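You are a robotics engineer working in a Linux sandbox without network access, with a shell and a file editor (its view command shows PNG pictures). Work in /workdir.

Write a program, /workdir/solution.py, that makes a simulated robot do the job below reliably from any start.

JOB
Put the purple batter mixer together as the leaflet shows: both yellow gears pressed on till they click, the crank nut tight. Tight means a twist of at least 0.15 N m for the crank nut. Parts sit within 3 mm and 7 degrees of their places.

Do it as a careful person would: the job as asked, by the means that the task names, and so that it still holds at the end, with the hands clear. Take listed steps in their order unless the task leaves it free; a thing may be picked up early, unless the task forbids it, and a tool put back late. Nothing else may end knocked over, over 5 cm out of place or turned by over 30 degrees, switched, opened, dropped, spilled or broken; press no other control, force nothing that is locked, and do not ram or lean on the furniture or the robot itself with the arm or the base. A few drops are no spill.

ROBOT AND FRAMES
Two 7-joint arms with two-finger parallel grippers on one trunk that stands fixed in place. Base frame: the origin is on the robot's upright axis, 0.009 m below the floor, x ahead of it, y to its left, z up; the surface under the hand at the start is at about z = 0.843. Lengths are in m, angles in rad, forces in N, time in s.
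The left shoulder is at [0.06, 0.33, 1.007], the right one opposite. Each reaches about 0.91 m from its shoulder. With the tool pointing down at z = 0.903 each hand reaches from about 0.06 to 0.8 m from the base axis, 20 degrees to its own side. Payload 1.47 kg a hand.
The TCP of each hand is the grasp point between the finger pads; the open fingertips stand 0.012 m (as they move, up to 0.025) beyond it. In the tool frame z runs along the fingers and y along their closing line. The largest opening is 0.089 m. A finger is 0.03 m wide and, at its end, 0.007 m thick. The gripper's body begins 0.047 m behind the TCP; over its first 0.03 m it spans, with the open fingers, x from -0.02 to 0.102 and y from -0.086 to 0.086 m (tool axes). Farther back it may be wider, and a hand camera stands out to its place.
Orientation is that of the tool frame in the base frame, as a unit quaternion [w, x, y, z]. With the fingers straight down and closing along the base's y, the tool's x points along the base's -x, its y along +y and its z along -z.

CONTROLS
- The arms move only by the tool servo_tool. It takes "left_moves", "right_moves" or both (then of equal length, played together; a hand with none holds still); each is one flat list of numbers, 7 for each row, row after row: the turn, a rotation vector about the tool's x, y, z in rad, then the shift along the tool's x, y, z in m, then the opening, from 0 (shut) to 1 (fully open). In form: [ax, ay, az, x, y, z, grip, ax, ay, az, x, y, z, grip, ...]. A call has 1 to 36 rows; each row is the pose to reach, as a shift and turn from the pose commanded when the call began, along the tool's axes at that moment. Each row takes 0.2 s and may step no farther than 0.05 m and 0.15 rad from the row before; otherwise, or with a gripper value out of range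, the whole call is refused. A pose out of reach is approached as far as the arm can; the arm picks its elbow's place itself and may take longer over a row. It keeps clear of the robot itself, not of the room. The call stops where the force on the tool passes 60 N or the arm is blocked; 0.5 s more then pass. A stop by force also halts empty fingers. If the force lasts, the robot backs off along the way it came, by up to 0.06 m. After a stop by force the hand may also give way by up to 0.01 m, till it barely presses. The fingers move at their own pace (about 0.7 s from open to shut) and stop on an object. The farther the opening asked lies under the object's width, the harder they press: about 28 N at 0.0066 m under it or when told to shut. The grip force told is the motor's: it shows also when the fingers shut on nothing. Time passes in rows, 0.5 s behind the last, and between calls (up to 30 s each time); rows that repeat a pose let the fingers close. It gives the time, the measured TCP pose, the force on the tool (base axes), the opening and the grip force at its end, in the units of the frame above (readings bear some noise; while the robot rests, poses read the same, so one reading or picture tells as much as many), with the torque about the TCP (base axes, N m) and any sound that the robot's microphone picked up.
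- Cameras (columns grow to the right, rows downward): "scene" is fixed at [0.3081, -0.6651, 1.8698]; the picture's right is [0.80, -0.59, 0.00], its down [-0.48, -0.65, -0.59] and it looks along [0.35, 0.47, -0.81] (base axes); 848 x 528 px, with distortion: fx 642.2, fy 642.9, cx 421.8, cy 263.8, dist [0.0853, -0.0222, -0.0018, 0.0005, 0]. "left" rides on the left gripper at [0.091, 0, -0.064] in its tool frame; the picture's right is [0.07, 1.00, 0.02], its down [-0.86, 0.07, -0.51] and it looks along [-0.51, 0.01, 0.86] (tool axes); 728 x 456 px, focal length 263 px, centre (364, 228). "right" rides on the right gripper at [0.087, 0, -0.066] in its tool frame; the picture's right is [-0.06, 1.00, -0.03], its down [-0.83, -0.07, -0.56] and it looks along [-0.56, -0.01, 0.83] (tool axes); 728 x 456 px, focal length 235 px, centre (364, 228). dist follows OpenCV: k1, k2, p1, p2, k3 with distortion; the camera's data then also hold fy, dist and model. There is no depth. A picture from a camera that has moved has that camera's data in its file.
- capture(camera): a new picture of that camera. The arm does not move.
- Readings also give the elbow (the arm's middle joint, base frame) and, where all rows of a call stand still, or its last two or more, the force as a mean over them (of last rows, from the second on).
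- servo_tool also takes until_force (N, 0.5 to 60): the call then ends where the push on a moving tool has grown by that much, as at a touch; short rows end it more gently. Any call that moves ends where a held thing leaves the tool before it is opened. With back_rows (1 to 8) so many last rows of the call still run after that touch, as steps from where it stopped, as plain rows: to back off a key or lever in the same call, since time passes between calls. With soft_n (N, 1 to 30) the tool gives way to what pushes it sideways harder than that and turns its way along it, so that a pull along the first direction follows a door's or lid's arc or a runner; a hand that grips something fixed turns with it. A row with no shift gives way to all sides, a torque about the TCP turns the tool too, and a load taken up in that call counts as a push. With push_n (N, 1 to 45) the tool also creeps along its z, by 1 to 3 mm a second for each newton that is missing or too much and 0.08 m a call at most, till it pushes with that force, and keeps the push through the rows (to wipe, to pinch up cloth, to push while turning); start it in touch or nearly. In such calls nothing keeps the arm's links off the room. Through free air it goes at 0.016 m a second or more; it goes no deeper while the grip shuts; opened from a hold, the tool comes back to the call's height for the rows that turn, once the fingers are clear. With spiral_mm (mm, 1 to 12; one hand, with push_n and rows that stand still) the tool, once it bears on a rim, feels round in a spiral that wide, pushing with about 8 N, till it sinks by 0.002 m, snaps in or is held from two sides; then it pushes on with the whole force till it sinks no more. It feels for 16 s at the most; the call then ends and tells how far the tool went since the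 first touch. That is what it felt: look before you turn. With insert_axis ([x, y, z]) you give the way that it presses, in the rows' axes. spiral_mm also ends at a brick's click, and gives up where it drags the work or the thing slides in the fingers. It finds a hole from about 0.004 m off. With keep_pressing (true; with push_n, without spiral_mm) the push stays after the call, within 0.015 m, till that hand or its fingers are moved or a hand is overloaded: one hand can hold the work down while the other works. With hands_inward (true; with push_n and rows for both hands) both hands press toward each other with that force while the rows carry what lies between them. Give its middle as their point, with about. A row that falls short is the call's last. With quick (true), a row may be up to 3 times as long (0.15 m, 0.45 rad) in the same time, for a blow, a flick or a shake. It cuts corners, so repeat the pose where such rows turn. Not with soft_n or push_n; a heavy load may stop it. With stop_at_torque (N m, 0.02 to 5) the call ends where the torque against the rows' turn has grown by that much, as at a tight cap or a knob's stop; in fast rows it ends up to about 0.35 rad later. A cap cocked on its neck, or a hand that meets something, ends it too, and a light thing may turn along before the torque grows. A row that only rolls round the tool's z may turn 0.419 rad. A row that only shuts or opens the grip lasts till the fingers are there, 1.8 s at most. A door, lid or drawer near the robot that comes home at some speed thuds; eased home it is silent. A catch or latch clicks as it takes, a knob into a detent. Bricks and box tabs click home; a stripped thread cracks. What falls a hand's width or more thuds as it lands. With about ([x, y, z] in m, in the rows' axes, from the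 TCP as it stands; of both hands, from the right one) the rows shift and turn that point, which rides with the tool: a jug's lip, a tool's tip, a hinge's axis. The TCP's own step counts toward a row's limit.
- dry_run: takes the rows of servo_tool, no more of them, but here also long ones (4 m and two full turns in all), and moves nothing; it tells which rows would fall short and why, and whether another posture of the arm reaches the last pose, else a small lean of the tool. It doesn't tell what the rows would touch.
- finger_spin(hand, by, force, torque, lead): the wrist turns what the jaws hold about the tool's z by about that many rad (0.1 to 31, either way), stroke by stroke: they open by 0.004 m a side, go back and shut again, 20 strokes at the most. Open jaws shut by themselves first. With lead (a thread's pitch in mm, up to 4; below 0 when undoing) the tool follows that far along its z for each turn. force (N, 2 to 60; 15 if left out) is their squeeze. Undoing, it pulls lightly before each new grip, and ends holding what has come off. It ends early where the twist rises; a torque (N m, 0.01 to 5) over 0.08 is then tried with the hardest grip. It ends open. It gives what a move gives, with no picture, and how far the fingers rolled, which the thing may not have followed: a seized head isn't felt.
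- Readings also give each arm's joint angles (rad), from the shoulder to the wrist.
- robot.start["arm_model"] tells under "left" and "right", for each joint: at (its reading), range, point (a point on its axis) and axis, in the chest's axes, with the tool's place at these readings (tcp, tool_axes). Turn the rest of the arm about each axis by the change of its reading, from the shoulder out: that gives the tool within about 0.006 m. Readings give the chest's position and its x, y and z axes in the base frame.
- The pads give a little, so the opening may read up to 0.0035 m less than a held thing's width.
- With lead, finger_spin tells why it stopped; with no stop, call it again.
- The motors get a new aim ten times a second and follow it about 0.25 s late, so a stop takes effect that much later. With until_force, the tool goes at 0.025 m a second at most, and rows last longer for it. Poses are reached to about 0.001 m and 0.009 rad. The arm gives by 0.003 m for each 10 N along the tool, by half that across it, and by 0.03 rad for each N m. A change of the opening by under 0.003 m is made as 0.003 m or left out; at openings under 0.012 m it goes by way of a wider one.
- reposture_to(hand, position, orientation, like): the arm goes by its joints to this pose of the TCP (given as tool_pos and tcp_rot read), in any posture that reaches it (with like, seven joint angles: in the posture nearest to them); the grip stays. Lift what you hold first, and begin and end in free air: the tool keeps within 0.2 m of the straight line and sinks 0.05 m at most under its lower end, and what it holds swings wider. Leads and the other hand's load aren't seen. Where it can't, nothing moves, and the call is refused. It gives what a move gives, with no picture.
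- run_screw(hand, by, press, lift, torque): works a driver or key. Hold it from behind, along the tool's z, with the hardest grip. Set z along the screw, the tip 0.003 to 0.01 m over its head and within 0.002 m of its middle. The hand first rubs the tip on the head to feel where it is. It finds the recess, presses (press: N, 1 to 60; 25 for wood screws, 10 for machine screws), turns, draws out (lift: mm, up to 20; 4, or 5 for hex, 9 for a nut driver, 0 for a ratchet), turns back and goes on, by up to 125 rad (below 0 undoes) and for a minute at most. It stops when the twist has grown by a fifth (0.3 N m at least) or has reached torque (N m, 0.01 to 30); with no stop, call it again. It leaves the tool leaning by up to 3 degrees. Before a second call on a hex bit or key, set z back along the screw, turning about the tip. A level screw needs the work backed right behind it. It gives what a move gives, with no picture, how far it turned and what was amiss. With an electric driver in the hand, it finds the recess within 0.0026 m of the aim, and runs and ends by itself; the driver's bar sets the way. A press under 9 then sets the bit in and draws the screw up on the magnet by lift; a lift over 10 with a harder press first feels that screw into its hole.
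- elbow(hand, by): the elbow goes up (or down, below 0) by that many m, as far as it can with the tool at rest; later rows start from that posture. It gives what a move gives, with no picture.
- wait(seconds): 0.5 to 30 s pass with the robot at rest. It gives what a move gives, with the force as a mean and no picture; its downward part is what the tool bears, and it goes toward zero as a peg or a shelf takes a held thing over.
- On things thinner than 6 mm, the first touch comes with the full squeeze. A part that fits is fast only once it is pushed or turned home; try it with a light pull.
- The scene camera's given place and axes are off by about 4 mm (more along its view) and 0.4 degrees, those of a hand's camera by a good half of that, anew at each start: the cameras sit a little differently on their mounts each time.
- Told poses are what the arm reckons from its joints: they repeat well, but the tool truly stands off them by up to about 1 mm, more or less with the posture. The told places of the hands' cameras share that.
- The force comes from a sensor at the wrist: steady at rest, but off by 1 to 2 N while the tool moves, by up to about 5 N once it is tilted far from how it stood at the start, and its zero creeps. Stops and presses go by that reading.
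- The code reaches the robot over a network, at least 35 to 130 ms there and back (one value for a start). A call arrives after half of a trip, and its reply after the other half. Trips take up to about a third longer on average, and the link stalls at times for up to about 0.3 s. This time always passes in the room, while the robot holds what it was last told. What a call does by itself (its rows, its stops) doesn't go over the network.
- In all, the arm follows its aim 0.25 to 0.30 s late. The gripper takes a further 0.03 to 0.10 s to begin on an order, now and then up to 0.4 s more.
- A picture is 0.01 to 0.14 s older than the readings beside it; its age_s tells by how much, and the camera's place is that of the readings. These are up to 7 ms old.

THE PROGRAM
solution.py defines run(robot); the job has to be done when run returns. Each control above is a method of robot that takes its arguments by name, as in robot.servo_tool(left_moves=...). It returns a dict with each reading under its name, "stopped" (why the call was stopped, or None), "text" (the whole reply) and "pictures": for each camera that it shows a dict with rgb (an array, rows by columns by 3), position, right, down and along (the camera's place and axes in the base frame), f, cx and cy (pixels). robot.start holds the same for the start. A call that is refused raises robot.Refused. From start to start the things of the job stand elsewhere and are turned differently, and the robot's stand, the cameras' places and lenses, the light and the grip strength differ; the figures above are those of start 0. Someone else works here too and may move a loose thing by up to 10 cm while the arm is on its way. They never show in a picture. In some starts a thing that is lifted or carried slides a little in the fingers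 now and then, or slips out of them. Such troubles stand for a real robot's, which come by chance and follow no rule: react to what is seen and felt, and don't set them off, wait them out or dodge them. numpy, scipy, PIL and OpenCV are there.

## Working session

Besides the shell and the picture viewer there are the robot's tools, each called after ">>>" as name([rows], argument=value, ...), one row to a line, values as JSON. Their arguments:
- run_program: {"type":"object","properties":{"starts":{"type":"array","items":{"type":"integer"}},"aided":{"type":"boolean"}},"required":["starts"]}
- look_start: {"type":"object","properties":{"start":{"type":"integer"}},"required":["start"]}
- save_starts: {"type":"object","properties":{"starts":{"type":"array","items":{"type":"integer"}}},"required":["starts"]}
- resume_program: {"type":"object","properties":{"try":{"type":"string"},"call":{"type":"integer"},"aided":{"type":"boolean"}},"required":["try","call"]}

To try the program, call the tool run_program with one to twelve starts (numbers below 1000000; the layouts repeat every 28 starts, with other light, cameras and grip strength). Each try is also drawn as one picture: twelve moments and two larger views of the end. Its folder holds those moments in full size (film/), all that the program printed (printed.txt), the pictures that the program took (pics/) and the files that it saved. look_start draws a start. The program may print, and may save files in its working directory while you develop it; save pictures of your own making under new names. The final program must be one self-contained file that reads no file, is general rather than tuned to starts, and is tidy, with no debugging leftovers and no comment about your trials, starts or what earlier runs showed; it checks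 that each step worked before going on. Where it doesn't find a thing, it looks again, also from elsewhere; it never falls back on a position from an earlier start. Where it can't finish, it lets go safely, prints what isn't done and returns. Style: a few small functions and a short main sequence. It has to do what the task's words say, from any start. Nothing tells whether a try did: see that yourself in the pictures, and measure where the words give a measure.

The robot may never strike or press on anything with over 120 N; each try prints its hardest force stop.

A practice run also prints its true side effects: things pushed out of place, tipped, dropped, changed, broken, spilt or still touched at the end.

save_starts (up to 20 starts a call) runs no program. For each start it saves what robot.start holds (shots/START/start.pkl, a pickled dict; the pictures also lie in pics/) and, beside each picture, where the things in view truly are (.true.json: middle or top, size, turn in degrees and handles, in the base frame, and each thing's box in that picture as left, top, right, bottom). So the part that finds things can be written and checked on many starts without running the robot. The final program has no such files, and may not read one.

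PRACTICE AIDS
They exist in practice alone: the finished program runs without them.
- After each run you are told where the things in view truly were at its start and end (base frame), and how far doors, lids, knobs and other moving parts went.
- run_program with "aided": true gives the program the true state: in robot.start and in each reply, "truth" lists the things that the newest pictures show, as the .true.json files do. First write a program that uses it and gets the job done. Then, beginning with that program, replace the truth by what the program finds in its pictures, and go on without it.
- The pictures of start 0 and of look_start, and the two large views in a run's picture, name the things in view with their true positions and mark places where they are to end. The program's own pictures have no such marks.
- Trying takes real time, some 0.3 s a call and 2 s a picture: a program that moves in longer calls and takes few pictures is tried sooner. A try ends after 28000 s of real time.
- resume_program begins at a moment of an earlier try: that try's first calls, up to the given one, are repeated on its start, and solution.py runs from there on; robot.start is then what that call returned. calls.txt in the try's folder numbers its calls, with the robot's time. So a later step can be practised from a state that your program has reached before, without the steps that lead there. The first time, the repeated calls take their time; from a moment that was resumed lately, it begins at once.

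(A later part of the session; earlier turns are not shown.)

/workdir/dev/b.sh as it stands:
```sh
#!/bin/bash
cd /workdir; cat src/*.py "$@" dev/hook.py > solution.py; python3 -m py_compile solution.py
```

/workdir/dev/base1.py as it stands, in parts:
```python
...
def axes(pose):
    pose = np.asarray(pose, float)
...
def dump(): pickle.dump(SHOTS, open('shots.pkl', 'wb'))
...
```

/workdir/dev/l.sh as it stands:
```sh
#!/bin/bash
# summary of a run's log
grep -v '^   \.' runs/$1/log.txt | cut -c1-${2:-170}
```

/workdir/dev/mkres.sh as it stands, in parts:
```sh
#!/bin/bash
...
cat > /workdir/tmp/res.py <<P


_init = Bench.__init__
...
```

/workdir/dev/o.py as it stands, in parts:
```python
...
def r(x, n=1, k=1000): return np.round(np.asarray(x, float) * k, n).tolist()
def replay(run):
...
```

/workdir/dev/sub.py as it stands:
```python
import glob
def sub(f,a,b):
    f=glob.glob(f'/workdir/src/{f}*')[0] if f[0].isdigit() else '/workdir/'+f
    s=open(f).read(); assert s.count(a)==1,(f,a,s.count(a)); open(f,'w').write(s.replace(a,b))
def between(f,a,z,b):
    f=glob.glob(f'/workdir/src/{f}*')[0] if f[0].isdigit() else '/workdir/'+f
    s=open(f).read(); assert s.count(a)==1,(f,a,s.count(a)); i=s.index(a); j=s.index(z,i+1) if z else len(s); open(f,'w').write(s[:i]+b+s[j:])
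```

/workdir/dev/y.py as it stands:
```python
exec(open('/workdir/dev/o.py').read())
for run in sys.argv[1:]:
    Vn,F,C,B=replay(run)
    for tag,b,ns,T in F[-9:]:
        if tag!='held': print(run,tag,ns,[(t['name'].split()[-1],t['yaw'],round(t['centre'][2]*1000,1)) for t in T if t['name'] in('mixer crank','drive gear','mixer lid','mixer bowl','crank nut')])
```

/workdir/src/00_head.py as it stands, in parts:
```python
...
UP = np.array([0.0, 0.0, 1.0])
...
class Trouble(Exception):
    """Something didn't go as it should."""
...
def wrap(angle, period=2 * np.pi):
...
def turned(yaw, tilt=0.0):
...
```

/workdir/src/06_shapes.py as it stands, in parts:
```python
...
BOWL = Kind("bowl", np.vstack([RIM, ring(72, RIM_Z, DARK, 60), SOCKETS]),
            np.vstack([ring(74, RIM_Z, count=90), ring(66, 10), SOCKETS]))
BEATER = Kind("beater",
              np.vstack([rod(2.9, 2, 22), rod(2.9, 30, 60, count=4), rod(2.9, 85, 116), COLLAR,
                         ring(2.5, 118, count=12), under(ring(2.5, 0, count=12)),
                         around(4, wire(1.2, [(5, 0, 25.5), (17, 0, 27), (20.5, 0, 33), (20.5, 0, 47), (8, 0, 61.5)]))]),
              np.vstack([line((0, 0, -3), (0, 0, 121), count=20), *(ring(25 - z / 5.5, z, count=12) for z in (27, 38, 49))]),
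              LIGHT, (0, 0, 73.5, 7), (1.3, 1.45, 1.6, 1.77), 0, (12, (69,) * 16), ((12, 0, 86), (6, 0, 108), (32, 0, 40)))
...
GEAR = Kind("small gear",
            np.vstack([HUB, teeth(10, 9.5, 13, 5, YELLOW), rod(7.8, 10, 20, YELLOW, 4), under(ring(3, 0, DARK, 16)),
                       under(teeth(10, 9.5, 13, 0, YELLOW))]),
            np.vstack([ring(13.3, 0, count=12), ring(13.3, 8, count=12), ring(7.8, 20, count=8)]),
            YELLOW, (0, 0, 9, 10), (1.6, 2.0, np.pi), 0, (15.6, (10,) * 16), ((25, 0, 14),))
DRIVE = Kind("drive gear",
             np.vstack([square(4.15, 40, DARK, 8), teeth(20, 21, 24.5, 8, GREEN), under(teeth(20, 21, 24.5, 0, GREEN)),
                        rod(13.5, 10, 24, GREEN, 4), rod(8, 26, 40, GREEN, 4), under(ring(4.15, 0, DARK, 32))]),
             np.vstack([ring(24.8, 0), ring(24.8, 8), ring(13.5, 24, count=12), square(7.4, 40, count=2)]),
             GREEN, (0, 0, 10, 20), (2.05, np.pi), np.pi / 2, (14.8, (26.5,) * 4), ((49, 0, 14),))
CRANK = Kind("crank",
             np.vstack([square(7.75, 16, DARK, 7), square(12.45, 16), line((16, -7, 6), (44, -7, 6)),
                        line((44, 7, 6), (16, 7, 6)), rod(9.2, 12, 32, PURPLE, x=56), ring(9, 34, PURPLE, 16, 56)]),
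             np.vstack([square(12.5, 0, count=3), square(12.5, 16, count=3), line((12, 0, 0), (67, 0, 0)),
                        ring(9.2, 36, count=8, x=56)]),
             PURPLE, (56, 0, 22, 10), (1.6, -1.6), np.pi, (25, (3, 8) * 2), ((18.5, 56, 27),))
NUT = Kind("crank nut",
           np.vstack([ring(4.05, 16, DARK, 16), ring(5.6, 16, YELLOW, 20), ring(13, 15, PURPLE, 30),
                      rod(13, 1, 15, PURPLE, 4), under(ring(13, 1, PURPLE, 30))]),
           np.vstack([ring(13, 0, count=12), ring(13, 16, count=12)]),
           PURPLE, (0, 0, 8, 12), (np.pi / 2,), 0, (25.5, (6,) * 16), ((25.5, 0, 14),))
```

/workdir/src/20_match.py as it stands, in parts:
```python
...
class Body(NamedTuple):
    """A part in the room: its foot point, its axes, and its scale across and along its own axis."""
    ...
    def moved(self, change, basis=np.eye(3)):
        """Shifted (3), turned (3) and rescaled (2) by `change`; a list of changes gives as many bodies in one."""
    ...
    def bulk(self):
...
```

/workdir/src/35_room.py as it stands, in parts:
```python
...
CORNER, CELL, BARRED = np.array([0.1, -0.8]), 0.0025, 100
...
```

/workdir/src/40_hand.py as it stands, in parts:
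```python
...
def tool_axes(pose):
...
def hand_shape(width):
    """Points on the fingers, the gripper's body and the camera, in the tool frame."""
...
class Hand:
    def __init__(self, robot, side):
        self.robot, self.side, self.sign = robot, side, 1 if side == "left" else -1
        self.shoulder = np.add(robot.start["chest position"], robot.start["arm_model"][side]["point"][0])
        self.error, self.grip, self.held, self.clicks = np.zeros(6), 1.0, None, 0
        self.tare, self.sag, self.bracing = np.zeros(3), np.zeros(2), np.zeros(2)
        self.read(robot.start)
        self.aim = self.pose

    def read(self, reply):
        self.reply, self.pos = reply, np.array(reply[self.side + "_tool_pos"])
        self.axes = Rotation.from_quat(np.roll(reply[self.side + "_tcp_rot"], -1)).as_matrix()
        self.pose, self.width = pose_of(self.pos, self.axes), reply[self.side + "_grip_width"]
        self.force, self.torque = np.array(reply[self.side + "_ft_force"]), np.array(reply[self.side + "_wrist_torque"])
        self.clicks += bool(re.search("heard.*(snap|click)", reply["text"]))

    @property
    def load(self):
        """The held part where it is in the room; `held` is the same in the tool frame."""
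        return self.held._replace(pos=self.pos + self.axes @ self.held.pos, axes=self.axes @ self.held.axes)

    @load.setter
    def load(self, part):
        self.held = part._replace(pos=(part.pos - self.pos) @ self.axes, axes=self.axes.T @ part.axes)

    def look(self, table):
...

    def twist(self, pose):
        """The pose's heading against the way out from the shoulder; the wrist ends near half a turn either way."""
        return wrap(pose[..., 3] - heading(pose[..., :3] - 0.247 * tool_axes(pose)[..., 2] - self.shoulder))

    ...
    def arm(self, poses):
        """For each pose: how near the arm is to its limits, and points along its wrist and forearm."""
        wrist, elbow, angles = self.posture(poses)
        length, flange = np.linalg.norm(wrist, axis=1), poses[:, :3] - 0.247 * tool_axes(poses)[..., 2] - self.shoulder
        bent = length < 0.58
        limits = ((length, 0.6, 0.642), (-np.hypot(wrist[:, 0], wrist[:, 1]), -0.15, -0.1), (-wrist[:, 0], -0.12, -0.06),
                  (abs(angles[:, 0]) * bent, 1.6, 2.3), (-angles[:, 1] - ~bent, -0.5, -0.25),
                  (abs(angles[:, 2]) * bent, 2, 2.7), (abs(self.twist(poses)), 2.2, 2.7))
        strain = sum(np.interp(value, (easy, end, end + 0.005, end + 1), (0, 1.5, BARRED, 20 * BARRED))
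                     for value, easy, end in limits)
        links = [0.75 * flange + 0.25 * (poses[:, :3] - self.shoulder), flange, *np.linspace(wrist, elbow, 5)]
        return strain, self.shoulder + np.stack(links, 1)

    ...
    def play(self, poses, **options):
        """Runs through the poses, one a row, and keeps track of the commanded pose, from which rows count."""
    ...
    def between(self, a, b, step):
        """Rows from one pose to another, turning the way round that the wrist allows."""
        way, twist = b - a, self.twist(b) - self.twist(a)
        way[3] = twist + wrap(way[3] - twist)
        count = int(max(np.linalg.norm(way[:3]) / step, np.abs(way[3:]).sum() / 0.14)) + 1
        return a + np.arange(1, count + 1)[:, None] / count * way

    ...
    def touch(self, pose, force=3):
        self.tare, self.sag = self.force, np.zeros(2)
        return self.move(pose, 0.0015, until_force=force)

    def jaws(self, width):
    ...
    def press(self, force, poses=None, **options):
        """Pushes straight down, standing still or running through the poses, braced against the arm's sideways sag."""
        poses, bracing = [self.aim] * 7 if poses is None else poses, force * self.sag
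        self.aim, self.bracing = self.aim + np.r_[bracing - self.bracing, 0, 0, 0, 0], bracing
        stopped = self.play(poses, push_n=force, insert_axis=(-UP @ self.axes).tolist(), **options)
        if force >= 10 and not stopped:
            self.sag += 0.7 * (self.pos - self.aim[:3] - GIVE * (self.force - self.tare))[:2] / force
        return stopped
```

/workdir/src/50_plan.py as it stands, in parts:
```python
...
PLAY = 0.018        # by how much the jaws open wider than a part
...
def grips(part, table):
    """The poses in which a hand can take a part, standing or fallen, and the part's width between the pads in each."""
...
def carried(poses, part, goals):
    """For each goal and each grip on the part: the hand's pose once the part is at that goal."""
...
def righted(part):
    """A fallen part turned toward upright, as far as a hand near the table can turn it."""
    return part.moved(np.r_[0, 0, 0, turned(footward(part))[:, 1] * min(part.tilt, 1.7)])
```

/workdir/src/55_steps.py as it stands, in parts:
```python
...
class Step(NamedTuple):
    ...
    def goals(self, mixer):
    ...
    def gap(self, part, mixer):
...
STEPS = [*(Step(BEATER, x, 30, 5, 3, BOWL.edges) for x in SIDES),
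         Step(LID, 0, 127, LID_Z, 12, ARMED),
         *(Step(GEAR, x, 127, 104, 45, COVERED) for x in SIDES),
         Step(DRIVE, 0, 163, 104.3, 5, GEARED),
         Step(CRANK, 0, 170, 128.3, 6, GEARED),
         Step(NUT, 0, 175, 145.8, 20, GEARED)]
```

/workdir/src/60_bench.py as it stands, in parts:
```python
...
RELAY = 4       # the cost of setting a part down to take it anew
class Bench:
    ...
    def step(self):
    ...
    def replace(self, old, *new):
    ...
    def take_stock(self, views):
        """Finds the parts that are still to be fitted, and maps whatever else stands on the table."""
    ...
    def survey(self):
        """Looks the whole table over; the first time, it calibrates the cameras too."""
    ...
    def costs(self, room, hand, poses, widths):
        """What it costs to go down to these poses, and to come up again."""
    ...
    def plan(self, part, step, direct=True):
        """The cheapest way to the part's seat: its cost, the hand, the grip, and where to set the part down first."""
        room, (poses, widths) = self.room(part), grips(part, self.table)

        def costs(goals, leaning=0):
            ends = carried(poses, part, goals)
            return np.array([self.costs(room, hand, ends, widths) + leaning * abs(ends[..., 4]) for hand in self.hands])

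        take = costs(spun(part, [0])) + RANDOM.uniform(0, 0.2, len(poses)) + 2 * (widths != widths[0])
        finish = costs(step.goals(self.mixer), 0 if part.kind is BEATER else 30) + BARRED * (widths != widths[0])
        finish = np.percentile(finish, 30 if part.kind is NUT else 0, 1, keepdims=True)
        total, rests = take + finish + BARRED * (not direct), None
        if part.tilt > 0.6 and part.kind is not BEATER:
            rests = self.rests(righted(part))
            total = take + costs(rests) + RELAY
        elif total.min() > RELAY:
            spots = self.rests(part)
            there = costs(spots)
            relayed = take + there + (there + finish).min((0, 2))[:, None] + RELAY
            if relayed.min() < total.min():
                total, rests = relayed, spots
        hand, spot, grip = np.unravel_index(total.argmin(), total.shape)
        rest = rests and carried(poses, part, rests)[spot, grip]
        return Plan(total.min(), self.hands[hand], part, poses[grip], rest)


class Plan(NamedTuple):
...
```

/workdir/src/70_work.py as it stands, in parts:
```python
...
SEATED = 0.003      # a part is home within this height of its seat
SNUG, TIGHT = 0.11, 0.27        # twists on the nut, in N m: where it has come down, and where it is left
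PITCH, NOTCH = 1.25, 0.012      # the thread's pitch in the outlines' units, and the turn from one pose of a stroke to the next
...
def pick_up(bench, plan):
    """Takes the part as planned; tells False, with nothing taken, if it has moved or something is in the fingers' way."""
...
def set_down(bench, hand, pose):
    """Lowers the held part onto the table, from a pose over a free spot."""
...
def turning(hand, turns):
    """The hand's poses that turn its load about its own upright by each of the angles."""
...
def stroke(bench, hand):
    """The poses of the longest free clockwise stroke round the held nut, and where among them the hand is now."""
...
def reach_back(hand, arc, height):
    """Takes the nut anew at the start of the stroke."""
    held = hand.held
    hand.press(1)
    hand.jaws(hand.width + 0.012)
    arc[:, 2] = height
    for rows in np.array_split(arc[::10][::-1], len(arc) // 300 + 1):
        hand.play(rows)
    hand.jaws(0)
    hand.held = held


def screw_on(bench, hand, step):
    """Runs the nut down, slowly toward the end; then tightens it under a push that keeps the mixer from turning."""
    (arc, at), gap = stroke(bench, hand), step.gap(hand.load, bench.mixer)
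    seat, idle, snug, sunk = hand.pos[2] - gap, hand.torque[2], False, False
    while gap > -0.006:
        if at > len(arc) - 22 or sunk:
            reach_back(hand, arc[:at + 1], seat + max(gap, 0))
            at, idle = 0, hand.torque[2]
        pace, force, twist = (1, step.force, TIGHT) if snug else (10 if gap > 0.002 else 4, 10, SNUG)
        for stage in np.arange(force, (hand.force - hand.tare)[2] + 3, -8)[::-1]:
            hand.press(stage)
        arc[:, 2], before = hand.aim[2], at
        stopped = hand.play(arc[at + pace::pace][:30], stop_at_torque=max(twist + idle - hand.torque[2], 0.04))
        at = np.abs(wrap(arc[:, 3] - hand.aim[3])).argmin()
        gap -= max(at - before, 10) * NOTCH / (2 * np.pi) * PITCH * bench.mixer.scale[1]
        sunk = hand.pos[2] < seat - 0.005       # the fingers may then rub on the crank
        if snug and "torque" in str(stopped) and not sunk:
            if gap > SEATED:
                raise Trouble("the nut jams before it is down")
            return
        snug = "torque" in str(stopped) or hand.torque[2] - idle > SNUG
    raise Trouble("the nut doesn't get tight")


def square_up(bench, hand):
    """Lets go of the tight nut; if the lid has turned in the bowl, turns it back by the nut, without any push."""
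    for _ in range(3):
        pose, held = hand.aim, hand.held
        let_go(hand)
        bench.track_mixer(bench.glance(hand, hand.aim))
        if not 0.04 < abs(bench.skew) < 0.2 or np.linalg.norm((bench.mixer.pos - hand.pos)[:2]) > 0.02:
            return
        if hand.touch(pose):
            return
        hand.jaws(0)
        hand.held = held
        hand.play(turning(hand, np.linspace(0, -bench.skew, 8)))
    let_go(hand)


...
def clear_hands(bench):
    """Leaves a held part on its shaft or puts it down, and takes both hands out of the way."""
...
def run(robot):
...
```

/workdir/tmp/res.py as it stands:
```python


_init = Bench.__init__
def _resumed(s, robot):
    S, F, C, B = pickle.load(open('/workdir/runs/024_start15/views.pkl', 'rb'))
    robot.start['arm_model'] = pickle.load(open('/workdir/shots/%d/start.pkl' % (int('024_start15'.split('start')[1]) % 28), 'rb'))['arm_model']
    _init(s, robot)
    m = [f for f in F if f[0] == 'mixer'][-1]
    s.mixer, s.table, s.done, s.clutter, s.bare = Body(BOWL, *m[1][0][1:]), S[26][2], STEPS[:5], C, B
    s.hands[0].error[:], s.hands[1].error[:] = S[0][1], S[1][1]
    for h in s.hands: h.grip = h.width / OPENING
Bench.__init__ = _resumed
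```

```bash
cd /workdir; bash dev/l.sh 025_start15 150 | grep -m3 drive; cat >> dev/o.py <<'E'
class FakeRobot:
    def __init__(s,n): s.start=pickle.load(open(f'/workdir/shots/{n%28}/start.pkl','rb'))
def mkbench(run,ndone,first=None,mi=-1):
    Vn,F,C,B=replay(run); b=Bench(FakeRobot(int(run.split('start')[1]))); b.mixer=[f for f in F if f[0]=='mixer'][mi][1]._replace(kind=BOWL)
    b.table=b.mixer.pos[2]; b.done=STEPS[:ndone]; b.clutter,b.bare=C,B
    if first is not None: b.take_stock([Vn(n) for n in range(first,first+12)])
    return b
E
cat > tmp/a.py <<'E'
exec(open('/workdir/dev/o.py').read())
b=mkbench('025_start15',5,0); part=b.loose[0]; pickle.dump((part.pos,part.axes,part.scale),open('tmp/drive.pkl','wb'))
room=b.room(part); poses,w=grips(part,b.table); h=b.hands[0]
rests=b.rests(righted(part)); ends=carried(poses,part,rests)
take=b.costs(room,h,poses,w); there=b.costs(room,h,ends,w)
print(np.degrees(righted(part).tilt))
for k in range(len(poses)):
    j=there[:,k].argmin(); e=ends[j,k]; low=(e[:3]+hand_shape(w[0]+PLAY)@tool_axes(e).T)[:,2].min()-b.table
    print(r(poses[k,3:],2,1),'take %.1f there %.1f'%(take[k],there[j,k]),r(e[3:],2,1),'low',r(low),'arm',r(h.arm(e[None])[0],1,1),r(h.arm(e[None])[1][0,:,2].min()-b.table))
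E
python3 tmp/a.py
```

```text
stock drive gear at [576.0, 119.0, 870.0] yaw 82 tilt 119 ERR [-0.1, -0.9, 1.5] true yaw -41.0 tilt 120 0.43
TROUBLE 55 no hand can get at the drive gear
stock drive gear at [577.0, 119.0, 869.0] yaw 57 tilt 119 ERR [0.5, -0.5, 1.3] true yaw -41.0 tilt 120 0.46
21.288247710165763
[2.42, -0.6, 0.0] take 136.8 there 1436.5 [-1.35, -0.84, 3.14] low -128.3 arm [0.0] -137.9
[2.42, -0.3, 0.0] take 367.5 there 1263.6 [-1.35, -1.14, 3.14] low -120.0 arm [0.0] -75.4
[2.42, 0.0, 0.0] take 1148.9 there 1140.2 [1.16, -1.44, -3.14] low -93.5 arm [0.0] 1.3
[2.42, 0.3, 0.0] take 1147.1 there 603.6 [-2.61, -1.4, 0.0] low -63.5 arm [0.0] 69.5
[2.42, 0.6, 0.0] take 965.4 there 510.1 [-2.61, -1.1, 0.0] low -34.0 arm [0.0] 122.6
[2.42, 0.8, 0.0] take 1263.2 there 228.3 [-2.61, -0.9, 0.0] low -9.7 arm [0.0] 155.0
[2.42, 1.0, 0.0] take 1439.3 there 0.3 [1.79, -0.7, 0.0] low 12.0 arm [0.0] 182.5
[2.42, 1.08, 0.0] take 1497.7 there 0.3 [1.79, -0.62, 0.0] low 11.6 arm [0.0] 191.5
[2.42, 1.16, 0.0] take 1547.2 there 0.3 [1.79, -0.54, 0.0] low 10.8 arm [0.0] 198.8
[5.56, -0.6, 0.0] take 126.5 there 0.6 [-1.35, 1.1, 0.0] low 13.9 arm [0.1] 122.6
[5.56, -0.3, 0.0] take 6.9 there 308.8 [0.53, 1.4, 0.0] low -10.8 arm [1.3] 69.5
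[5.56, 0.0, 0.0] take 5.6 there 951.2 [0.53, 1.44, 3.14] low -46.4 arm [0.0] 1.3
[5.56, 0.3, 0.0] take 2.5 there 1098.6 [0.53, 1.14, 3.14] low -82.8 arm [0.2] -75.4
[5.56, 0.6, 0.0] take 133.5 there 1286.5 [0.53, 0.84, 3.14] low -106.8 arm [0.4] -137.9
[5.56, 0.8, 0.0] take 226.1 there 1397.3 [-1.98, 0.64, 3.14] low -124.1 arm [0.0] -172.3
[5.56, 1.0, 0.0] take 6.7 there 1564.0 [0.53, 0.44, 3.14] low -134.9 arm [0.7] -198.2
[5.56, 1.08, 0.0] take 178.6 there 1582.9 [0.53, 0.36, 3.14] low -136.8 arm [0.6] -205.5
[5.56, 1.16, 0.0] take 502.6 there 1620.1 [0.53, 0.28, 3.14] low -137.1 arm [0.4] -210.6
```

```bash
cd /workdir && cat > tmp/ed.py <<'E'
from sub import *
between('60','        finish = costs(step.goals','            if relayed.min()','''        rests = self.rests(righted(part)) if part.toppled else None
        if rests:
            finish = costs(rests)
        else:
            finish = costs(step.goals(self.mixer), 0 if part.kind is BEATER else 30) + BARRED * (widths != widths[0])
            finish = np.percentile(finish, 30 if part.kind is NUT else 0, 1, keepdims=True)
        total = take + finish + BARRED * (not direct and not rests)
        if total.min() > RELAY:
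            spots = self.rests(part)
            there = costs(spots)
            relayed = take + there + (there + finish.min(1, keepdims=True)).min((0, 2))[:, None] + RELAY
''')
sub('50','min(part.tilt, 1.7)','min(part.tilt, 1.4)')
E
PYTHONPATH=dev python3 tmp/ed.py; cat > tmp/a.py <<'E'
exec(open('/workdir/dev/o.py').read())
b=mkbench('025_start15',5); part=Body(DRIVE,*pickle.load(open('tmp/drive.pkl','rb')))
for t in range(6):
    p=part.moved([0,0,0,0,0,t]); b.loose=[p]; q=b.plan(p,STEPS[5]); print('%.1f'%q.cost,q.hand.side,r(q.grip,2,1),r(q.rest,2,1))
for kind,st in((GEAR,3),(CRANK,6),(NUT,7)):
  for tilt in kind.falls:
    out=[]
    for yaw in (0,2,4):
        p=Body(kind,part.pos,turned(yaw,tilt),part.scale); p=p._replace(pos=p.pos+UP*(b.table-p.bulk[:,2].min())); b.loose=[p]; q=b.plan(p,STEPS[st]); out.append('%.1f %.1f>%.1f'%(q.cost,q.grip[4],q.rest[4]))
    print(kind.name,round(tilt,1),out)
E
python3 tmp/a.py;  bash dev/mkres.sh 024_start15 5
```

```text
5.9 left [0.57, 0.13, 0.89, 5.56, 0.3, 0.0] [0.38, 0.04, 0.9, 0.53, 0.3, 0.0]
13.8 left [0.58, 0.13, 0.89, 0.28, -0.6, 0.0] [0.31, 0.02, 0.9, -1.61, 0.8, 0.0]
1.0 left [0.57, 0.13, 0.89, -1.87, 0.6, 0.0] [0.42, 0.07, 0.9, -1.87, -0.8, 0.0]
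2.3 left [0.56, 0.13, 0.89, -0.87, 0.6, 0.0] [0.46, 0.1, 0.9, 1.65, -0.8, -0.0]
8.0 right [0.56, 0.12, 0.89, 0.13, 1.0, 0.0] [0.43, 0.01, 0.9, 0.76, -0.4, 0.0]
5.9 left [0.57, 0.13, 0.89, 1.13, -0.3, 0.0] [0.43, 0.08, 0.9, -1.38, -0.3, -0.0]
small gear 1.6 ['5.2 -0.3>-0.3', '2.2 -0.6>0.8', '2.7 1.1>-0.3']
small gear 2.0 ['5.3 -0.3>-0.3', '2.1 -0.6>0.8', '2.8 1.1>-0.3']
small gear 3.1 ['2.0 0.8>-0.6', '2.1 0.8>-0.6', '2.0 0.8>-0.6']
crank 1.6 ['5.9 -0.3>-0.3', '0.8 -0.6>0.8', '0.8 -0.6>0.8']
crank -1.6 ['0.8 0.6>-0.8', '0.7 -0.6>0.8', '10.3 -0.3>-0.3']
crank nut 1.6 ['5.2 -0.3>-0.3', '2.3 -0.6>0.8', '2.8 1.1>-0.3']
```

>>> resume_program(try="024_start15", call=522, aided=true)

```text
start 15: the program ran to its end; ended at 1420 s after 257 calls; force stops 0; side effects: none; picture: runs/026_start15/film.png
truly, at the start (base frame, m): mixer bowl middle [0.456, -0.176, 0.9], turned 160.0 degrees; wire beater middle [0.665, -0.161, 0.912], turned -135.0 degrees; wire beater middle [0.543, 0.165, 0.912], turned -111.0 degrees; mixer lid middle [0.67, -0.311, 0.887], turned 172.0 degrees; drive gear middle [0.694, 0.097, 0.872], turned -91.0 degrees; mixer crank middle [0.696, -0.46, 0.87], turned -22.0 degrees; small gear middle [0.502, -0.346, 0.862], turned -67.0 degrees; small gear middle [0.448, 0.042, 0.862], turned -136.0 degrees; crank nut middle [0.372, 0.113, 0.86], turned 12.0 degrees; beater holder middle [0.578, 0.021, 0.867], turned -128.0 degrees; tumbler middle [0.508, 0.351, 0.899], turned 100.0 degrees; coffee crock middle [0.4, -0.546, 0.941], turned 160.0 degrees
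truly, at the end (base frame, m): mixer bowl middle [0.46, -0.173, 0.9], turned 158.0 degrees; mixer lid middle [0.461, -0.173, 0.977], turned -24.0 degrees; drive gear middle [0.461, -0.172, 0.978], turned -115.0 degrees; mixer crank middle [0.488, -0.185, 1.0], turned -25.0 degrees; small gear middle [0.426, -0.158, 0.968], turned -17.0 degrees; small gear middle [0.495, -0.187, 0.968], turned 89.0 degrees; crank nut middle [0.461, -0.173, 1.008], turned -42.0 degrees; coffee crock middle [0.4, -0.546, 0.941], turned 160.0 degrees; tumbler middle [0.508, 0.351, 0.899], turned 100.0 degrees
The mixer is put together.
```

```bash
cd /workdir; bash dev/s.sh 026_start15; python3 dev/n.py 026_start15 4; cp -r src src_026; bash dev/b.sh
```

```text
== 026_start15
 53 drive gear c0.6 r 0.0 lower -0.3 home -0.3 | 89 crank c0.7 r 0.0 lower 13.3 home -1.0 | 131 crank nut c0.5 r 0.0 lower 5.8 screw_on -1.6 cpu 17.075597248 
skew -0.1 skew 0.2 skew -2.5 skew 0.3 
165 tot 0.0 z 1036.5 F -3,-2,10 Tz 0.02 w 28.1 
182 tot 12.7 z 1033.9 F 1,0,7 Tz 0.03 w 28.8 
199 tot 23.0 z 1031.7 F -2,-0,11 Tz 0.01 w 28.8 
216 tot 28.7 z 1029.9 F 1,-1,9 Tz 0.02 w 28.1 
220 tot 33.1 z 1029.4 F 0,-0,0 Tz 0.01 w 28.1 ['stopped in row 3 (right hand): the torque grew by the amount asked; 
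222 tot 33.1 z 1029.3 F -0,-1,11 Tz 0.01 w 28.1 
223 tot 33.1 z 1029.2 F -3,-1,20 Tz 0.0 w 28.1 
224 tot 33.1 z 1029.2 F 0,-1,1 Tz 0.03 w 28.1 ['stopped in row 4 (right hand): the torque grew by the amount asked; 
```

```bash
cd /workdir && bash dev/l.sh 026_start15 150 | head -9; grep -E '^   \. (1|2|21[5-9]|22[0-4]) ' runs/026_start15/log.txt | sed -E 's/ q \[[^]]*\] e [0-9.]+//' | cut -c5-170
```

```text
mixer [0, 1, 2, 3, 4, 5, 6, 7, 8, 9, 10, 11] bowl at [459.0, -174.0, 900.0] yaw -23 tilt 0 ERR [-0.3, -1.0, 0.4] true yaw 158.0 tilt 0 moved 0.3 skew 
stock drive gear at [376.0, 19.0, 873.0] yaw -91 tilt 0 ERR [-0.0, -0.4, 0.7] true yaw -91.0 tilt 0 0.56
stock crank at [695.0, -460.0, 871.0] yaw -22 tilt 0 ERR [-1.1, -0.5, 1.2] true yaw -22.0 tilt 0 0.72
stock crank nut at [372.0, 113.0, 861.0] yaw 169 tilt 0 ERR [-0.3, -0.2, 0.7] true yaw 12.0 tilt 0 0.89
plan 53 drive gear 0.6 right [0.38, 0.02, 0.9, -0.01, 0.0, 0.0] 
part [12, 13, 14] drive gear at [377.0, 19.0, 873.0] yaw -91 tilt 0 ERR [1.3, 0.0, 0.8] true yaw -91.0 tilt 0 moved [1.3, 0.4, 0.1] 0.56
mixer [15, 16, 17] bowl at [460.0, -174.0, 901.0] yaw -23 tilt 0 ERR [0.7, -1.1, 1.5] true yaw 158.0 tilt 0 moved 1.4 skew -0.0 0.87
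held 17 drive gear at [458.0, -174.0, 1050.0] yaw -111 tilt 0 ERR [0.1, -0.5, 1.1] true yaw -113.0 tilt 0 slid [-0.0, 0.5, -0.6] [0.0, 0.1, -39.9] 0.2
lower 85 [0.6, 0.5, -0.3]
 1 926.3 l [407.8, 17.4, 1052.3] [-0.014, 0.118, -0.005] F [0.8, -0.4, 0.4] T [0.04, 0.12, 0.02] w 30.4 ['heard: thud']
 2 929.3 l [407.2, 18.0, 1112.7] [-0.014, 0.118, -0.005] F [0.8, -0.5, 0.4] T [0.05, 0.12, 0.02] w 30.4 
 215 1348.1 r [461.8, -173.2, 1030.0] [3.07, 0.004, -0.002] F [0.2, -0.8, 0.3] T [0.11, 0.06, 0.03] w 28.1 
 216 1350.1 r [461.7, -173.2, 1029.9] [3.068, 0.002, -0.002] F [0.8, -0.8, 9.0] T [0.0, 0.22, 0.02] w 28.1 
 217 1356.7 r [460.0, -174.6, 1029.6] [1.63, 0.001, -0.004] F [-1.0, -2.7, 9.3] T [-0.04, 0.27, 0.03] w 28.1 
 218 1363.2 r [459.0, -172.8, 1029.5] [0.19, 0.008, -0.001] F [-1.8, -1.4, 9.2] T [-0.03, 0.13, 0.03] w 28.1 
 219 1371.4 r [460.3, -171.2, 1029.3] [-1.247, 0.002, 0.004] F [1.0, 1.4, 8.7] T [-0.13, 0.18, 0.11] w 28.1 
 220 1372.4 r [460.1, -171.5, 1029.4] [-1.287, 0.002, 0.001] F [0.0, -0.3, 0.5] T [0.08, 0.0, 0.01] w 28.1 ['stopped in row 3 (right hand): the torque grew by the amo
 221 1374.4 r [460.2, -171.5, 1029.3] [-1.287, 0.002, 0.001] F [-1.1, -0.8, 4.0] T [0.04, 0.1, 0.0] w 28.1 
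 222 1376.3 r [460.1, -171.5, 1029.3] [-1.287, 0.003, 0.002] F [-0.2, -0.9, 11.0] T [-0.01, 0.29, 0.01] w 28.1 
 223 1378.3 r [460.1, -171.5, 1029.2] [-1.287, 0.003, 0.01] F [-2.6, -0.8, 19.9] T [-0.03, 0.4, 0.0] w 28.1 
 224 1379.6 r [460.4, -171.6, 1029.2] [-1.294, 0.006, 0.009] F [0.0, -1.1, 0.9] T [0.05, 0.08, 0.03] w 28.1 ['stopped in row 4 (right hand): the torque grew by the am
```

```bash
cd /workdir; cat > tmp/ed.py <<'E'
from sub import *
between('70','def screw_on(','def square_up(','''def screw_on(bench, hand, step):
    """Runs the nut down till it is snug; then tightens it bit by bit, under a push that keeps the mixer from turning."""
    (arc, at), gap = stroke(bench, hand), step.gap(hand.load, bench.mixer)
    seat, snug, sunk = hand.pos[2] - gap, False, False
    while gap > -0.006:
        if at > len(arc) - 12 or sunk:
            reach_back(hand, arc[:at + 1], seat + max(gap, 0))
            at = 0
        for force in np.arange(step.force if snug else 10, hand.force[2] + 3, -8)[::-1]:
            hand.press(force)
        arc[:, 2], before, pace = hand.aim[2], at, 10 if gap > 0.002 else 4
        if snug:
            stopped = hand.play(arc[at + np.minimum(range(1, 7), 3)])
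        else:
            stopped = hand.play(arc[at + pace::pace][:30], stop_at_torque=np.clip(SNUG - hand.twist, 0.04, SNUG))
        at = np.abs(wrap(arc[:, 3] - hand.aim[3])).argmin()
        gap -= max(at - before, 10) * NOTCH / (2 * np.pi) * PITCH * bench.mixer.scale[1]
        sunk = hand.pos[2] < seat - 0.005       # the fingers may then rub on the crank
        if snug and hand.twist > TIGHT and not sunk:
            if gap > SEATED:
                raise Trouble("the nut jams before it is down")
            return print(f"The nut holds a twist of {hand.twist:.2f} N m.")
        snug = "torque" in str(stopped) or hand.twist > SNUG / (1 + snug)
    raise Trouble("the nut doesn't get tight")


''')
sub('70','SNUG, TIGHT = 0.11, 0.27 ','SNUG, TIGHT = 0.11, 0.22 ')
sub('70','''        hand.play(rows)
    hand.jaws(0)''','''        hand.play(rows)
    hand.zero()
    hand.jaws(0)''')
sub('40','self.tare, self.sag, self.bracing = np.zeros(3),','self.tare, self.sag, self.bracing = np.zeros((2, 3)),')
sub('40','''        self.force, self.torque = np.array(reply[self.side + "_ft_force"]), np.array(reply[self.side + "_wrist_torque"])
''','''        self.force, self.torque = np.array([reply[self.side + "_ft_force"], reply[self.side + "_wrist_torque"]]) - self.tare
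''')
sub('40','''    @property
    def load(self):''','''    def zero(self):
        """Counts force and torque from what they are now."""
        self.tare += (self.force, self.torque)
        self.force, self.torque = np.zeros((2, 3))

    @property
    def twist(self):
        """The torque about the held part's upright."""
        return (self.torque + np.cross(self.pos - self.load.pos, self.force))[2]

    @property
    def load(self):''')
sub('40','''        self.tare, self.sag = self.force, np.zeros(2)
''','''        self.zero()
        self.sag = np.zeros(2)
''')
sub('40','GIVE * (self.force - self.tare))','GIVE * self.force)')
s=open('src/40_hand.py').read()
s=s.replace('def twist(self, pose)','def swivel(self, pose)').replace('self.twist(poses)','self.swivel(poses)').replace('''way, twist = b - a, self.twist(b) - self.twist(a)
        way[3] = twist + wrap(way[3] - twist)''','''way, swivel = b - a, self.swivel(b) - self.swivel(a)
        way[3] = swivel + wrap(way[3] - swivel)''')
open('src/40_hand.py','w').write(s)
E
PYTHONPATH=dev python3 tmp/ed.py; grep -n 'twist(\|tare' src/*.py | cut -c1-120
cat > dev/x_topple.py <<'E'


_clear_way = clear_way
def clear_way(bench, first=[1]):
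    """dev only: lays parts on their sides, to practise standing them up"""
    if first and first.pop():
        for step in STEPS[4:]:
            part = [p for p in bench.loose if p.kind is step.kind][0]
            for _ in range(3):
                room, (poses, widths), best = bench.room(part), grips(part, bench.table), []
                for k in np.flatnonzero(poses[:, 4] > 0.8):
                    lying = bench.rests(part.moved(np.r_[0, 0, 0, turned(poses[k, 3])[:, 1] * 1.5]))
                    ends = carried(poses[k:k + 1], part, lying)[:, 0]
                    for hand in bench.hands:
                        c = bench.costs(room, hand, ends, widths[0]) + bench.costs(room, hand, poses[k:k + 1], widths[0])
                        if step.kind is not CRANK or abs(lying.axes[0][2, 0]) < 0.3: best.append(Plan(c.min(), hand, part, poses[k], ends[c.argmin()]))
                plan = min(best, key=lambda p: p.cost)
                if plan.cost < BARRED and pick_up(bench, plan):
                    set_down(bench, plan.hand, plan.rest)
                break
        clear_hands(bench); bench.survey()
    _clear_way(bench)
E
bash dev/b.sh dev/x_topple.py
```

```text
src/40_hand.py:42:        self.tare, self.sag, self.bracing = np.zeros((2, 3)), np.zeros(2), np.zeros(2)
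src/40_hand.py:50:        self.force, self.torque = np.array([reply[self.side + "_ft_force"], reply[self.side + "_wrist_
src/40_hand.py:55:        self.tare += (self.force, self.torque)
src/40_hand.py:59:    def twist(self):
```

>>> run_program(starts=[8,12], aided=true)

```text
start 8: the program ran to its end; ended at 2287 s after 1169 calls; force stops 0; side effects: none; picture: runs/027_start8/film.png
truly, at the start (base frame, m): mixer bowl middle [0.576, 0.069, 0.763], turned 135.0 degrees; wire beater middle [0.615, 0.388, 0.733], turned -114.0 degrees; wire beater middle [0.749, 0.307, 0.733], turned -60.0 degrees; mixer lid middle [0.488, -0.165, 0.752], turned -39.0 degrees; drive gear middle [0.714, 0.109, 0.738], turned -103.0 degrees; mixer crank middle [0.43, 0.261, 0.736], turned -24.0 degrees; small gear middle [0.693, -0.281, 0.729], turned 22.0 degrees; small gear middle [0.436, 0.103, 0.729], turned -173.0 degrees; crank nut middle [0.485, 0.208, 0.727], turned 131.0 degrees; beater holder middle [0.648, 0.269, 0.734], turned -42.0 degrees
truly, at the end (base frame, m): mixer bowl middle [0.578, 0.066, 0.763], turned 129.0 degrees; mixer lid middle [0.578, 0.067, 0.832], turned 125.0 degrees; drive gear middle [0.578, 0.067, 0.833], turned 33.0 degrees; mixer crank middle [0.592, 0.046, 0.853], turned -57.0 degrees; small gear middle [0.596, 0.041, 0.824], turned 163.0 degrees; small gear middle [0.559, 0.093, 0.824], turned -154.0 degrees; crank nut middle [0.578, 0.067, 0.859], turned -116.0 degrees
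Looking again, since the right hand didn't get to its pose.
Looking again, since the right hand didn't get to its pose.
Looking again, since the fingers didn't get the small gear.
The nut holds a twist of 0.37 N m.
Looking again, since the right hand didn't get to its pose.
The mixer is put together.

start 12: the program ran to its end; ended at 2066 s after 1016 calls; force stops 0; side effects: none; picture: runs/027_start12/film.png
truly, at the start (base frame, m): mixer bowl middle [0.725, -0.069, 0.787], turned -73.0 degrees; wire beater middle [0.765, 0.069, 0.756], turned 17.0 degrees; wire beater middle [0.587, -0.014, 0.756], turned 138.0 degrees; mixer lid middle [0.585, -0.323, 0.775], turned 47.0 degrees; drive gear middle [0.768, 0.228, 0.761], turned 115.0 degrees; mixer crank middle [0.555, -0.116, 0.759], turned -145.0 degrees; small gear middle [0.457, -0.159, 0.751], turned 66.0 degrees; small gear middle [0.929, -0.331, 0.751], turned 50.0 degrees; crank nut middle [0.606, 0.277, 0.749], turned 5.0 degrees; coffee crock middle [0.544, 0.431, 0.825], turned -105.0 degrees; beater holder middle [0.593, 0.117, 0.756], turned -126.0 degrees
truly, at the end (base frame, m): mixer bowl middle [0.728, -0.068, 0.787], turned -74.0 degrees; coffee crock middle [0.544, 0.431, 0.825], turned -105.0 degrees
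Looking again, since the part slipped out of the fingers.
Looking again, since the part slipped out of the fingers.
The nut holds a twist of 0.32 N m.
Looking again, since the right hand didn't get to its pose.
The mixer is put together.
```

```bash
cd /workdir; bash dev/s.sh 027_start8 027_start12; for r in 027_start8 027_start12; do grep -B2 "TROUBLE.*\(pose\|slipped\)" runs/$r/log.txt | sed -E 's/ F \[[^]]*\] T \[[^]]*\]//' | cut -c5-260; done
```

```text
== 027_start8
 108 small gear c2.1 r 0.85> | 134 drive gear c3.0 l 0.85> | 163 crank nut c1.4 r 0.85> | 252 beater c6.0 l 0.0> | 279 beater c1.8 r 1.0 lower 0.3 home 0.6 | 324 beater c8.4 l 0.0> | 354 beater c3.4 r 0.8 TROUBLE 365 the right hand didn't get to its pose | 421 beater c5.1 r 1.0 TROUBLE 429 the right hand didn't get to its pose | 484 beater c7.7 r -0.3> | 514 beater c3.1 r 1.0 lower 4.3 home 1.9 | 565 lid c0.3 r 0.0 lower -0.8 home -0.8 | 606 small gear c0.6 r 0.0 lower 1.3 snap_on 0.1 | 651 small gear c1.5 r -0.3> | 680 small gear c1.9 l 0.45 TROUBLE 704 the fingers didn't get the small gear | 758 small gear c0.6 l 0.0 lower 1.4 snap_on 0.3 | 799 drive gear c0.8 l -0.3> | 826 drive gear c0.4 l 0.0> | 857 drive gear c0.4 l 0.0> | 883 drive gear c0.4 r -0.3> | 901 drive gear c0.6 l 0.0 lower 0.3 home 0.2 | 944 crank c1.4 l 0.0 lower -0.1 home -0.2 | 984 crank nut c0.6 r 0.0 lower 5.3 screw_on -0.6 TROUBLE 1097 the right hand didn't get to its pose cpu 228.84652308100002 
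cal [-0.5, 0.2, 0.3] skew 0.9 skew 1.2 skew 1.6 skew -5.9 
== 027_start12
 116 small gear c1.5 l 0.85> TROUBLE 145 the part slipped out of the fingers | 200 beater c7.0 l -0.6> | 237 beater c1.8 r 1.16 lower -1.1 home -1.0 | 290 beater c19.8 l -0.6> | 325 beater c3.2 l 1.08 lower 0.2 home 2.3 | 372 lid c6.5 r 0.12 lower 0.6 home 0.7 | 416 small gear c7.6 r 0.12 lower -0.7 snap_on -1.9 | 463 small gear c15.1 r 0.85> TROUBLE 485 the part slipped out of the fingers | 530 small gear c14.5 r 0.65> | 557 small gear c9.8 r 0.25 lower -0.7 snap_on -2.0 | 607 drive gear c13.6 l 0.25> | 642 drive gear c9.1 r 0.25 lower 1.8 home 1.8 | 687 crank c13.5 l 0.0> | 724 crank c9.2 r 0.25 lower 12.2 home -0.2 | 767 crank nut c14.9 l 0.0> | 801 crank nut c10.8 r 0.25 lower 6.4 screw_on -0.2 TROUBLE 960 the right hand didn't get to its pose cpu 192.37497787700002 
cal [0.0, 0.3, 0.2] skew -0.9 skew -1.9 skew -2.3 skew 1.2 
 363 743.9 r [322.8, 203.4, 816.7] [-0.739, 0.799, 0.003] w 23.1 q [-1.6, -0.9, 2.9, 1.2, -0.5, 1.4, 2.2] e 1.1379 
 365 744.9 r [322.8, 203.4, 816.7] [-0.739, 0.799, 0.003] w 23.1 q [-1.6, -0.9, 2.9, 1.2, -0.5, 1.4, 2.2] e 1.137 ['right hand out of reach, approached as far as the arm can: row 1 (row 1: the arm would meet the other arm; short by 0.02 m and 0.0 rad)']
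BLE 365 the right hand didn't get to its pose

 427 872.5 r [324.2, 206.2, 818.8] [-0.769, 0.805, 0.004] w 37.1 q [-1.6, -1.0, 2.8, 1.1, -0.4, 1.5, 2.2] e 1.1262 
 429 873.5 r [324.2, 206.3, 818.7] [-0.769, 0.805, 0.004] w 37.1 q [-1.6, -1.0, 2.8, 1.1, -0.4, 1.5, 2.2] e 1.1262 ['right hand out of reach, approached as far as the arm can: row 1 (row 1: the arm would meet the other arm; short by 0.021 m and 0.0 rad)']
BLE 429 the right hand didn't get to its pose

 1096 2186.9 r [577.3, 65.9, 883.7] [-1.151, 0.006, 0.013] w 38.5 q [-1.8, -1.2, 1.8, 1.2, 1.1, 1.5, 1.3] e 1.115 
 1097 2188.3 r [574.4, 66.8, 895.0] [-1.16, 0.003, -0.005] w 38.5 q [-1.8, -1.1, 1.8, 1.2, 1.1, 1.5, 1.4] e 1.1181 
BLE 1097 the right hand didn't get to its pose
 144 293.8 l [429.4, -137.8, 942.1] [0.789, 0.847, -0.002] w 15.6 q [-1.7, -0.7, 2.7, 1.3, -0.5, 1.5, 2.0] e 1.192 ['left hand out of reach, approached as far as the arm can: row 1']
 145 296.3 l [437.0, -86.9, 942.2] [-0.099, 0.428, 0.003] w 0.0 q [-1.7, -0.2, 2.6, 2.0, -0.4, 0.7, 1.1] e 1.288 ['heard: thud', 'stopped in row 10 (left hand): the held thing left the tool; the commanded pose is now the measured one']
BLE 145 the part slipped out of the fingers

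 484 956.7 r [920.4, -330.9, 818.5] [-0.002, 0.847, 0.006] w 16.0 q [0.0, 1.3, -0.0, 0.9, 0.1, 0.2, -0.0] e 1.045 
 485 959.4 r [871.7, -331.1, 1028.3] [-0.005, 0.849, 0.007] w 0.0 q [0.0, 0.7, -0.0, 1.3, 0.1, 0.3, -0.0] e 1.1952 ['heard: thud', 'stopped in row 10 (right hand): the held thing left the tool; the commanded pose is now the measured one']
BLE 485 the part slipped out of the fingers

 959 1979.9 r [727.3, -66.3, 915.9] [1.006, 0.265, -0.013] w 42.4 q [0.2, 0.8, 0.2, 1.1, -0.0, 1.0, -0.7] e 1.1793 
 960 1981.2 r [724.5, -67.5, 918.4] [0.984, 0.242, 0.002] w 42.4 q [0.2, 0.8, 0.2, 1.1, -0.0, 1.1, -0.6] e 1.177 
BLE 960 the right hand didn't get to its pose
```

```bash
cd /workdir; grep -E '^part.*(small|drive)' runs/027_start8/log.txt | tail -9 | sed -E 's/^part \[[^]]*\]//; s/moved.*\]//'; python3 dev/y.py 027_start8 | tail -3 | cut -c40-; grep -E '^held' runs/027_start12/log.txt | sed -E 's/at \[[^]]*\]//' | cut -c6-110;  grep -E '^   \. (70[2-4]|108[6-9]|109[0-7]) ' runs/027_start8/log.txt | sed -E 's/ q \[[^]]*\] e [0-9.]+//' | cut -c5-130
```

```text
 small gear at [693.0, -280.0, 732.0] yaw 3 tilt 0 ERR [0.1, 1.3, 2.8] true yaw 22.0 tilt 0  0.75
 small gear at [422.0, -26.0, 731.0] yaw -7 tilt 111 ERR [0.4, 0.4, 1.1] true yaw 84.0 tilt 111  0.43
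 small gear at [584.0, -158.0, 729.0] yaw -147 tilt 0 ERR [0.2, -0.4, 0.4] true yaw -58.0 tilt 0  0.90
 small gear at [533.0, -143.0, 729.0] yaw -40 tilt 0 ERR [0.1, -0.5, 0.3] true yaw -58.0 tilt 0  0.82
 drive gear at [423.0, 84.0, 736.0] yaw 166 tilt 120 ERR [-0.4, -0.1, 0.8] true yaw 41.0 tilt 119  0.41
 drive gear at [499.0, -120.0, 738.0] yaw -51 tilt 0 ERR [0.5, 0.4, 0.5] true yaw 39.0 tilt 0  0.67
 drive gear at [435.0, -74.0, 738.0] yaw -85 tilt 0 ERR [-0.2, -0.1, 0.3] true yaw 5.0 tilt 0  0.66
 drive gear at [379.0, -14.0, 739.0] yaw 170 tilt 0 ERR [-0.5, -1.0, 0.5] true yaw 80.0 tilt 0  0.50
 drive gear at [379.0, -14.0, 739.0] yaw 170 tilt 0 ERR [0.2, -0.6, 0.5] true yaw 80.0 tilt 0  0.64
', 134.0, 763.0), ('lid', 134.0, 832.0), ('gear', 44.0, 833.0), ('crank', -46.0, 852.0), ('nut', -24.0, 727.0)]
l', 134.0, 763.0), ('lid', 134.0, 832.0), ('gear', 44.0, 833.0), ('crank', -46.0, 852.0), ('nut', 112.0, 891.0)]
l', 129.0, 763.0), ('lid', 125.0, 832.0), ('gear', 33.0, 833.0), ('crank', -57.0, 853.0), ('nut', -116.0, 859.0)]
48 beater  yaw 92 tilt 0 ERR [0.5, -0.1, -0.7] true yaw 47.0 tilt 2 slid [0.2, 0.6, 0.3] [-7.9, -0.2, -10
57 beater  yaw 153 tilt 0 ERR [0.3, 0.9, -0.6] true yaw 107.0 tilt 0 slid [0.1, 0.3, 0.2] [-8.3, -0.7, -1
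63 lid  yaw -73 tilt 0 ERR [0.5, 1.4, 1.0] true yaw 107.0 tilt 0 slid [-1.7, -0.7, 16.2] [1.1, 1.5, -8.5]
69 small gear  yaw -178 tilt 0 ERR [-0.1, -1.2, -0.5] true yaw 128.0 tilt 0 slid [-0.1, -0.0, 0.9] [-0.5,
93 small gear  yaw -0 tilt 0 ERR [-0.7, -1.5, -1.5] true yaw 18.0 tilt 0 slid [-0.2, 0.3, 1.2] [-1.1, -0.
102 drive gear  yaw -73 tilt 0 ERR [-0.0, 0.2, 3.5] true yaw 17.0 tilt 0 slid [0.7, 0.1, -3.0] [-0.7, 0.6
111 crank  yaw 106 tilt 0 ERR [-0.2, 1.8, -0.1] true yaw 107.0 tilt 0 slid [0.1, -1.6, -0.2] [-1.8, 0.2, 
120 crank nut  yaw 165 tilt 0 ERR [-0.1, 0.1, 0.4] true yaw 12.0 tilt 0 slid [-0.0, 0.2, -0.2] [-0.0, 0.2
 702 1363.4 l [584.2, -158.6, 790.1] [-1.571, 0.448, 0.0] F [0.1, -0.6, -0.4] T [0.06, 0.01, 0.01] w 31.8 
 703 1368.2 l [584.3, -157.5, 758.5] [-1.571, 0.448, 0.0] F [0.3, -0.4, -0.4] T [0.03, 0.04, -0.01] w 31.8 
 704 1369.4 l [584.2, -157.5, 758.4] [-1.571, 0.448, 0.0] F [0.5, -0.3, 0.0] T [0.06, 0.06, -0.02] w 0.0 
 1086 2168.9 r [576.7, 63.8, 883.8] [-0.832, 0.01, 0.013] F [-0.1, 2.0, 20.0] T [-0.1, 0.27, 0.01] w 24.5 
 1087 2170.7 r [576.9, 64.0, 883.8] [-0.86, 0.008, 0.01] F [-3.0, -2.2, 21.0] T [-0.16, 0.24, 0.11] w 24.5 
 1088 2172.5 r [577.7, 64.9, 883.8] [-0.902, 0.008, 0.011] F [-2.5, -3.5, 21.0] T [-0.15, 0.25, 0.13] w 24.5 
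 1089 2174.4 r [577.8, 65.0, 883.7] [-0.936, 0.008, 0.011] F [-2.3, -3.7, 21.1] T [-0.12, 0.27, 0.14] w 24.5 
 1090 2176.2 r [577.7, 65.2, 883.7] [-0.969, 0.009, 0.009] F [-0.4, -3.8, 20.7] T [-0.12, 0.17, 0.14] w 24.5 
 1091 2178.0 r [577.5, 65.3, 883.7] [-1.012, 0.011, 0.013] F [0.1, -3.6, 20.9] T [-0.12, 0.25, 0.16] w 24.5 
 1092 2179.8 r [577.6, 65.2, 883.6] [-1.045, 0.01, 0.01] F [-0.2, -3.6, 20.6] T [-0.09, 0.22, 0.16] w 24.5 
 1093 2181.6 r [577.6, 65.5, 883.6] [-1.087, 0.008, 0.01] F [-0.5, -3.7, 20.6] T [-0.08, 0.21, 0.15] w 24.5 
 1094 2183.4 r [577.7, 65.6, 883.6] [-1.117, 0.005, 0.008] F [-0.8, -4.0, 20.3] T [-0.07, 0.06, 0.21] w 24.5 
 1095 2185.3 r [577.4, 66.0, 883.7] [-1.151, 0.006, 0.013] F [-0.8, -2.6, 20.0] T [-0.06, 0.13, 0.38] w 24.5 
 1096 2186.9 r [577.3, 65.9, 883.7] [-1.151, 0.006, 0.013] F [0.4, 0.4, 0.0] T [-0.06, 0.07, 0.02] w 38.5 
 1097 2188.3 r [574.4, 66.8, 895.0] [-1.16, 0.003, -0.005] F [0.2, 0.0, 0.1] T [-0.01, 0.04, 0.01] w 38.5 
```

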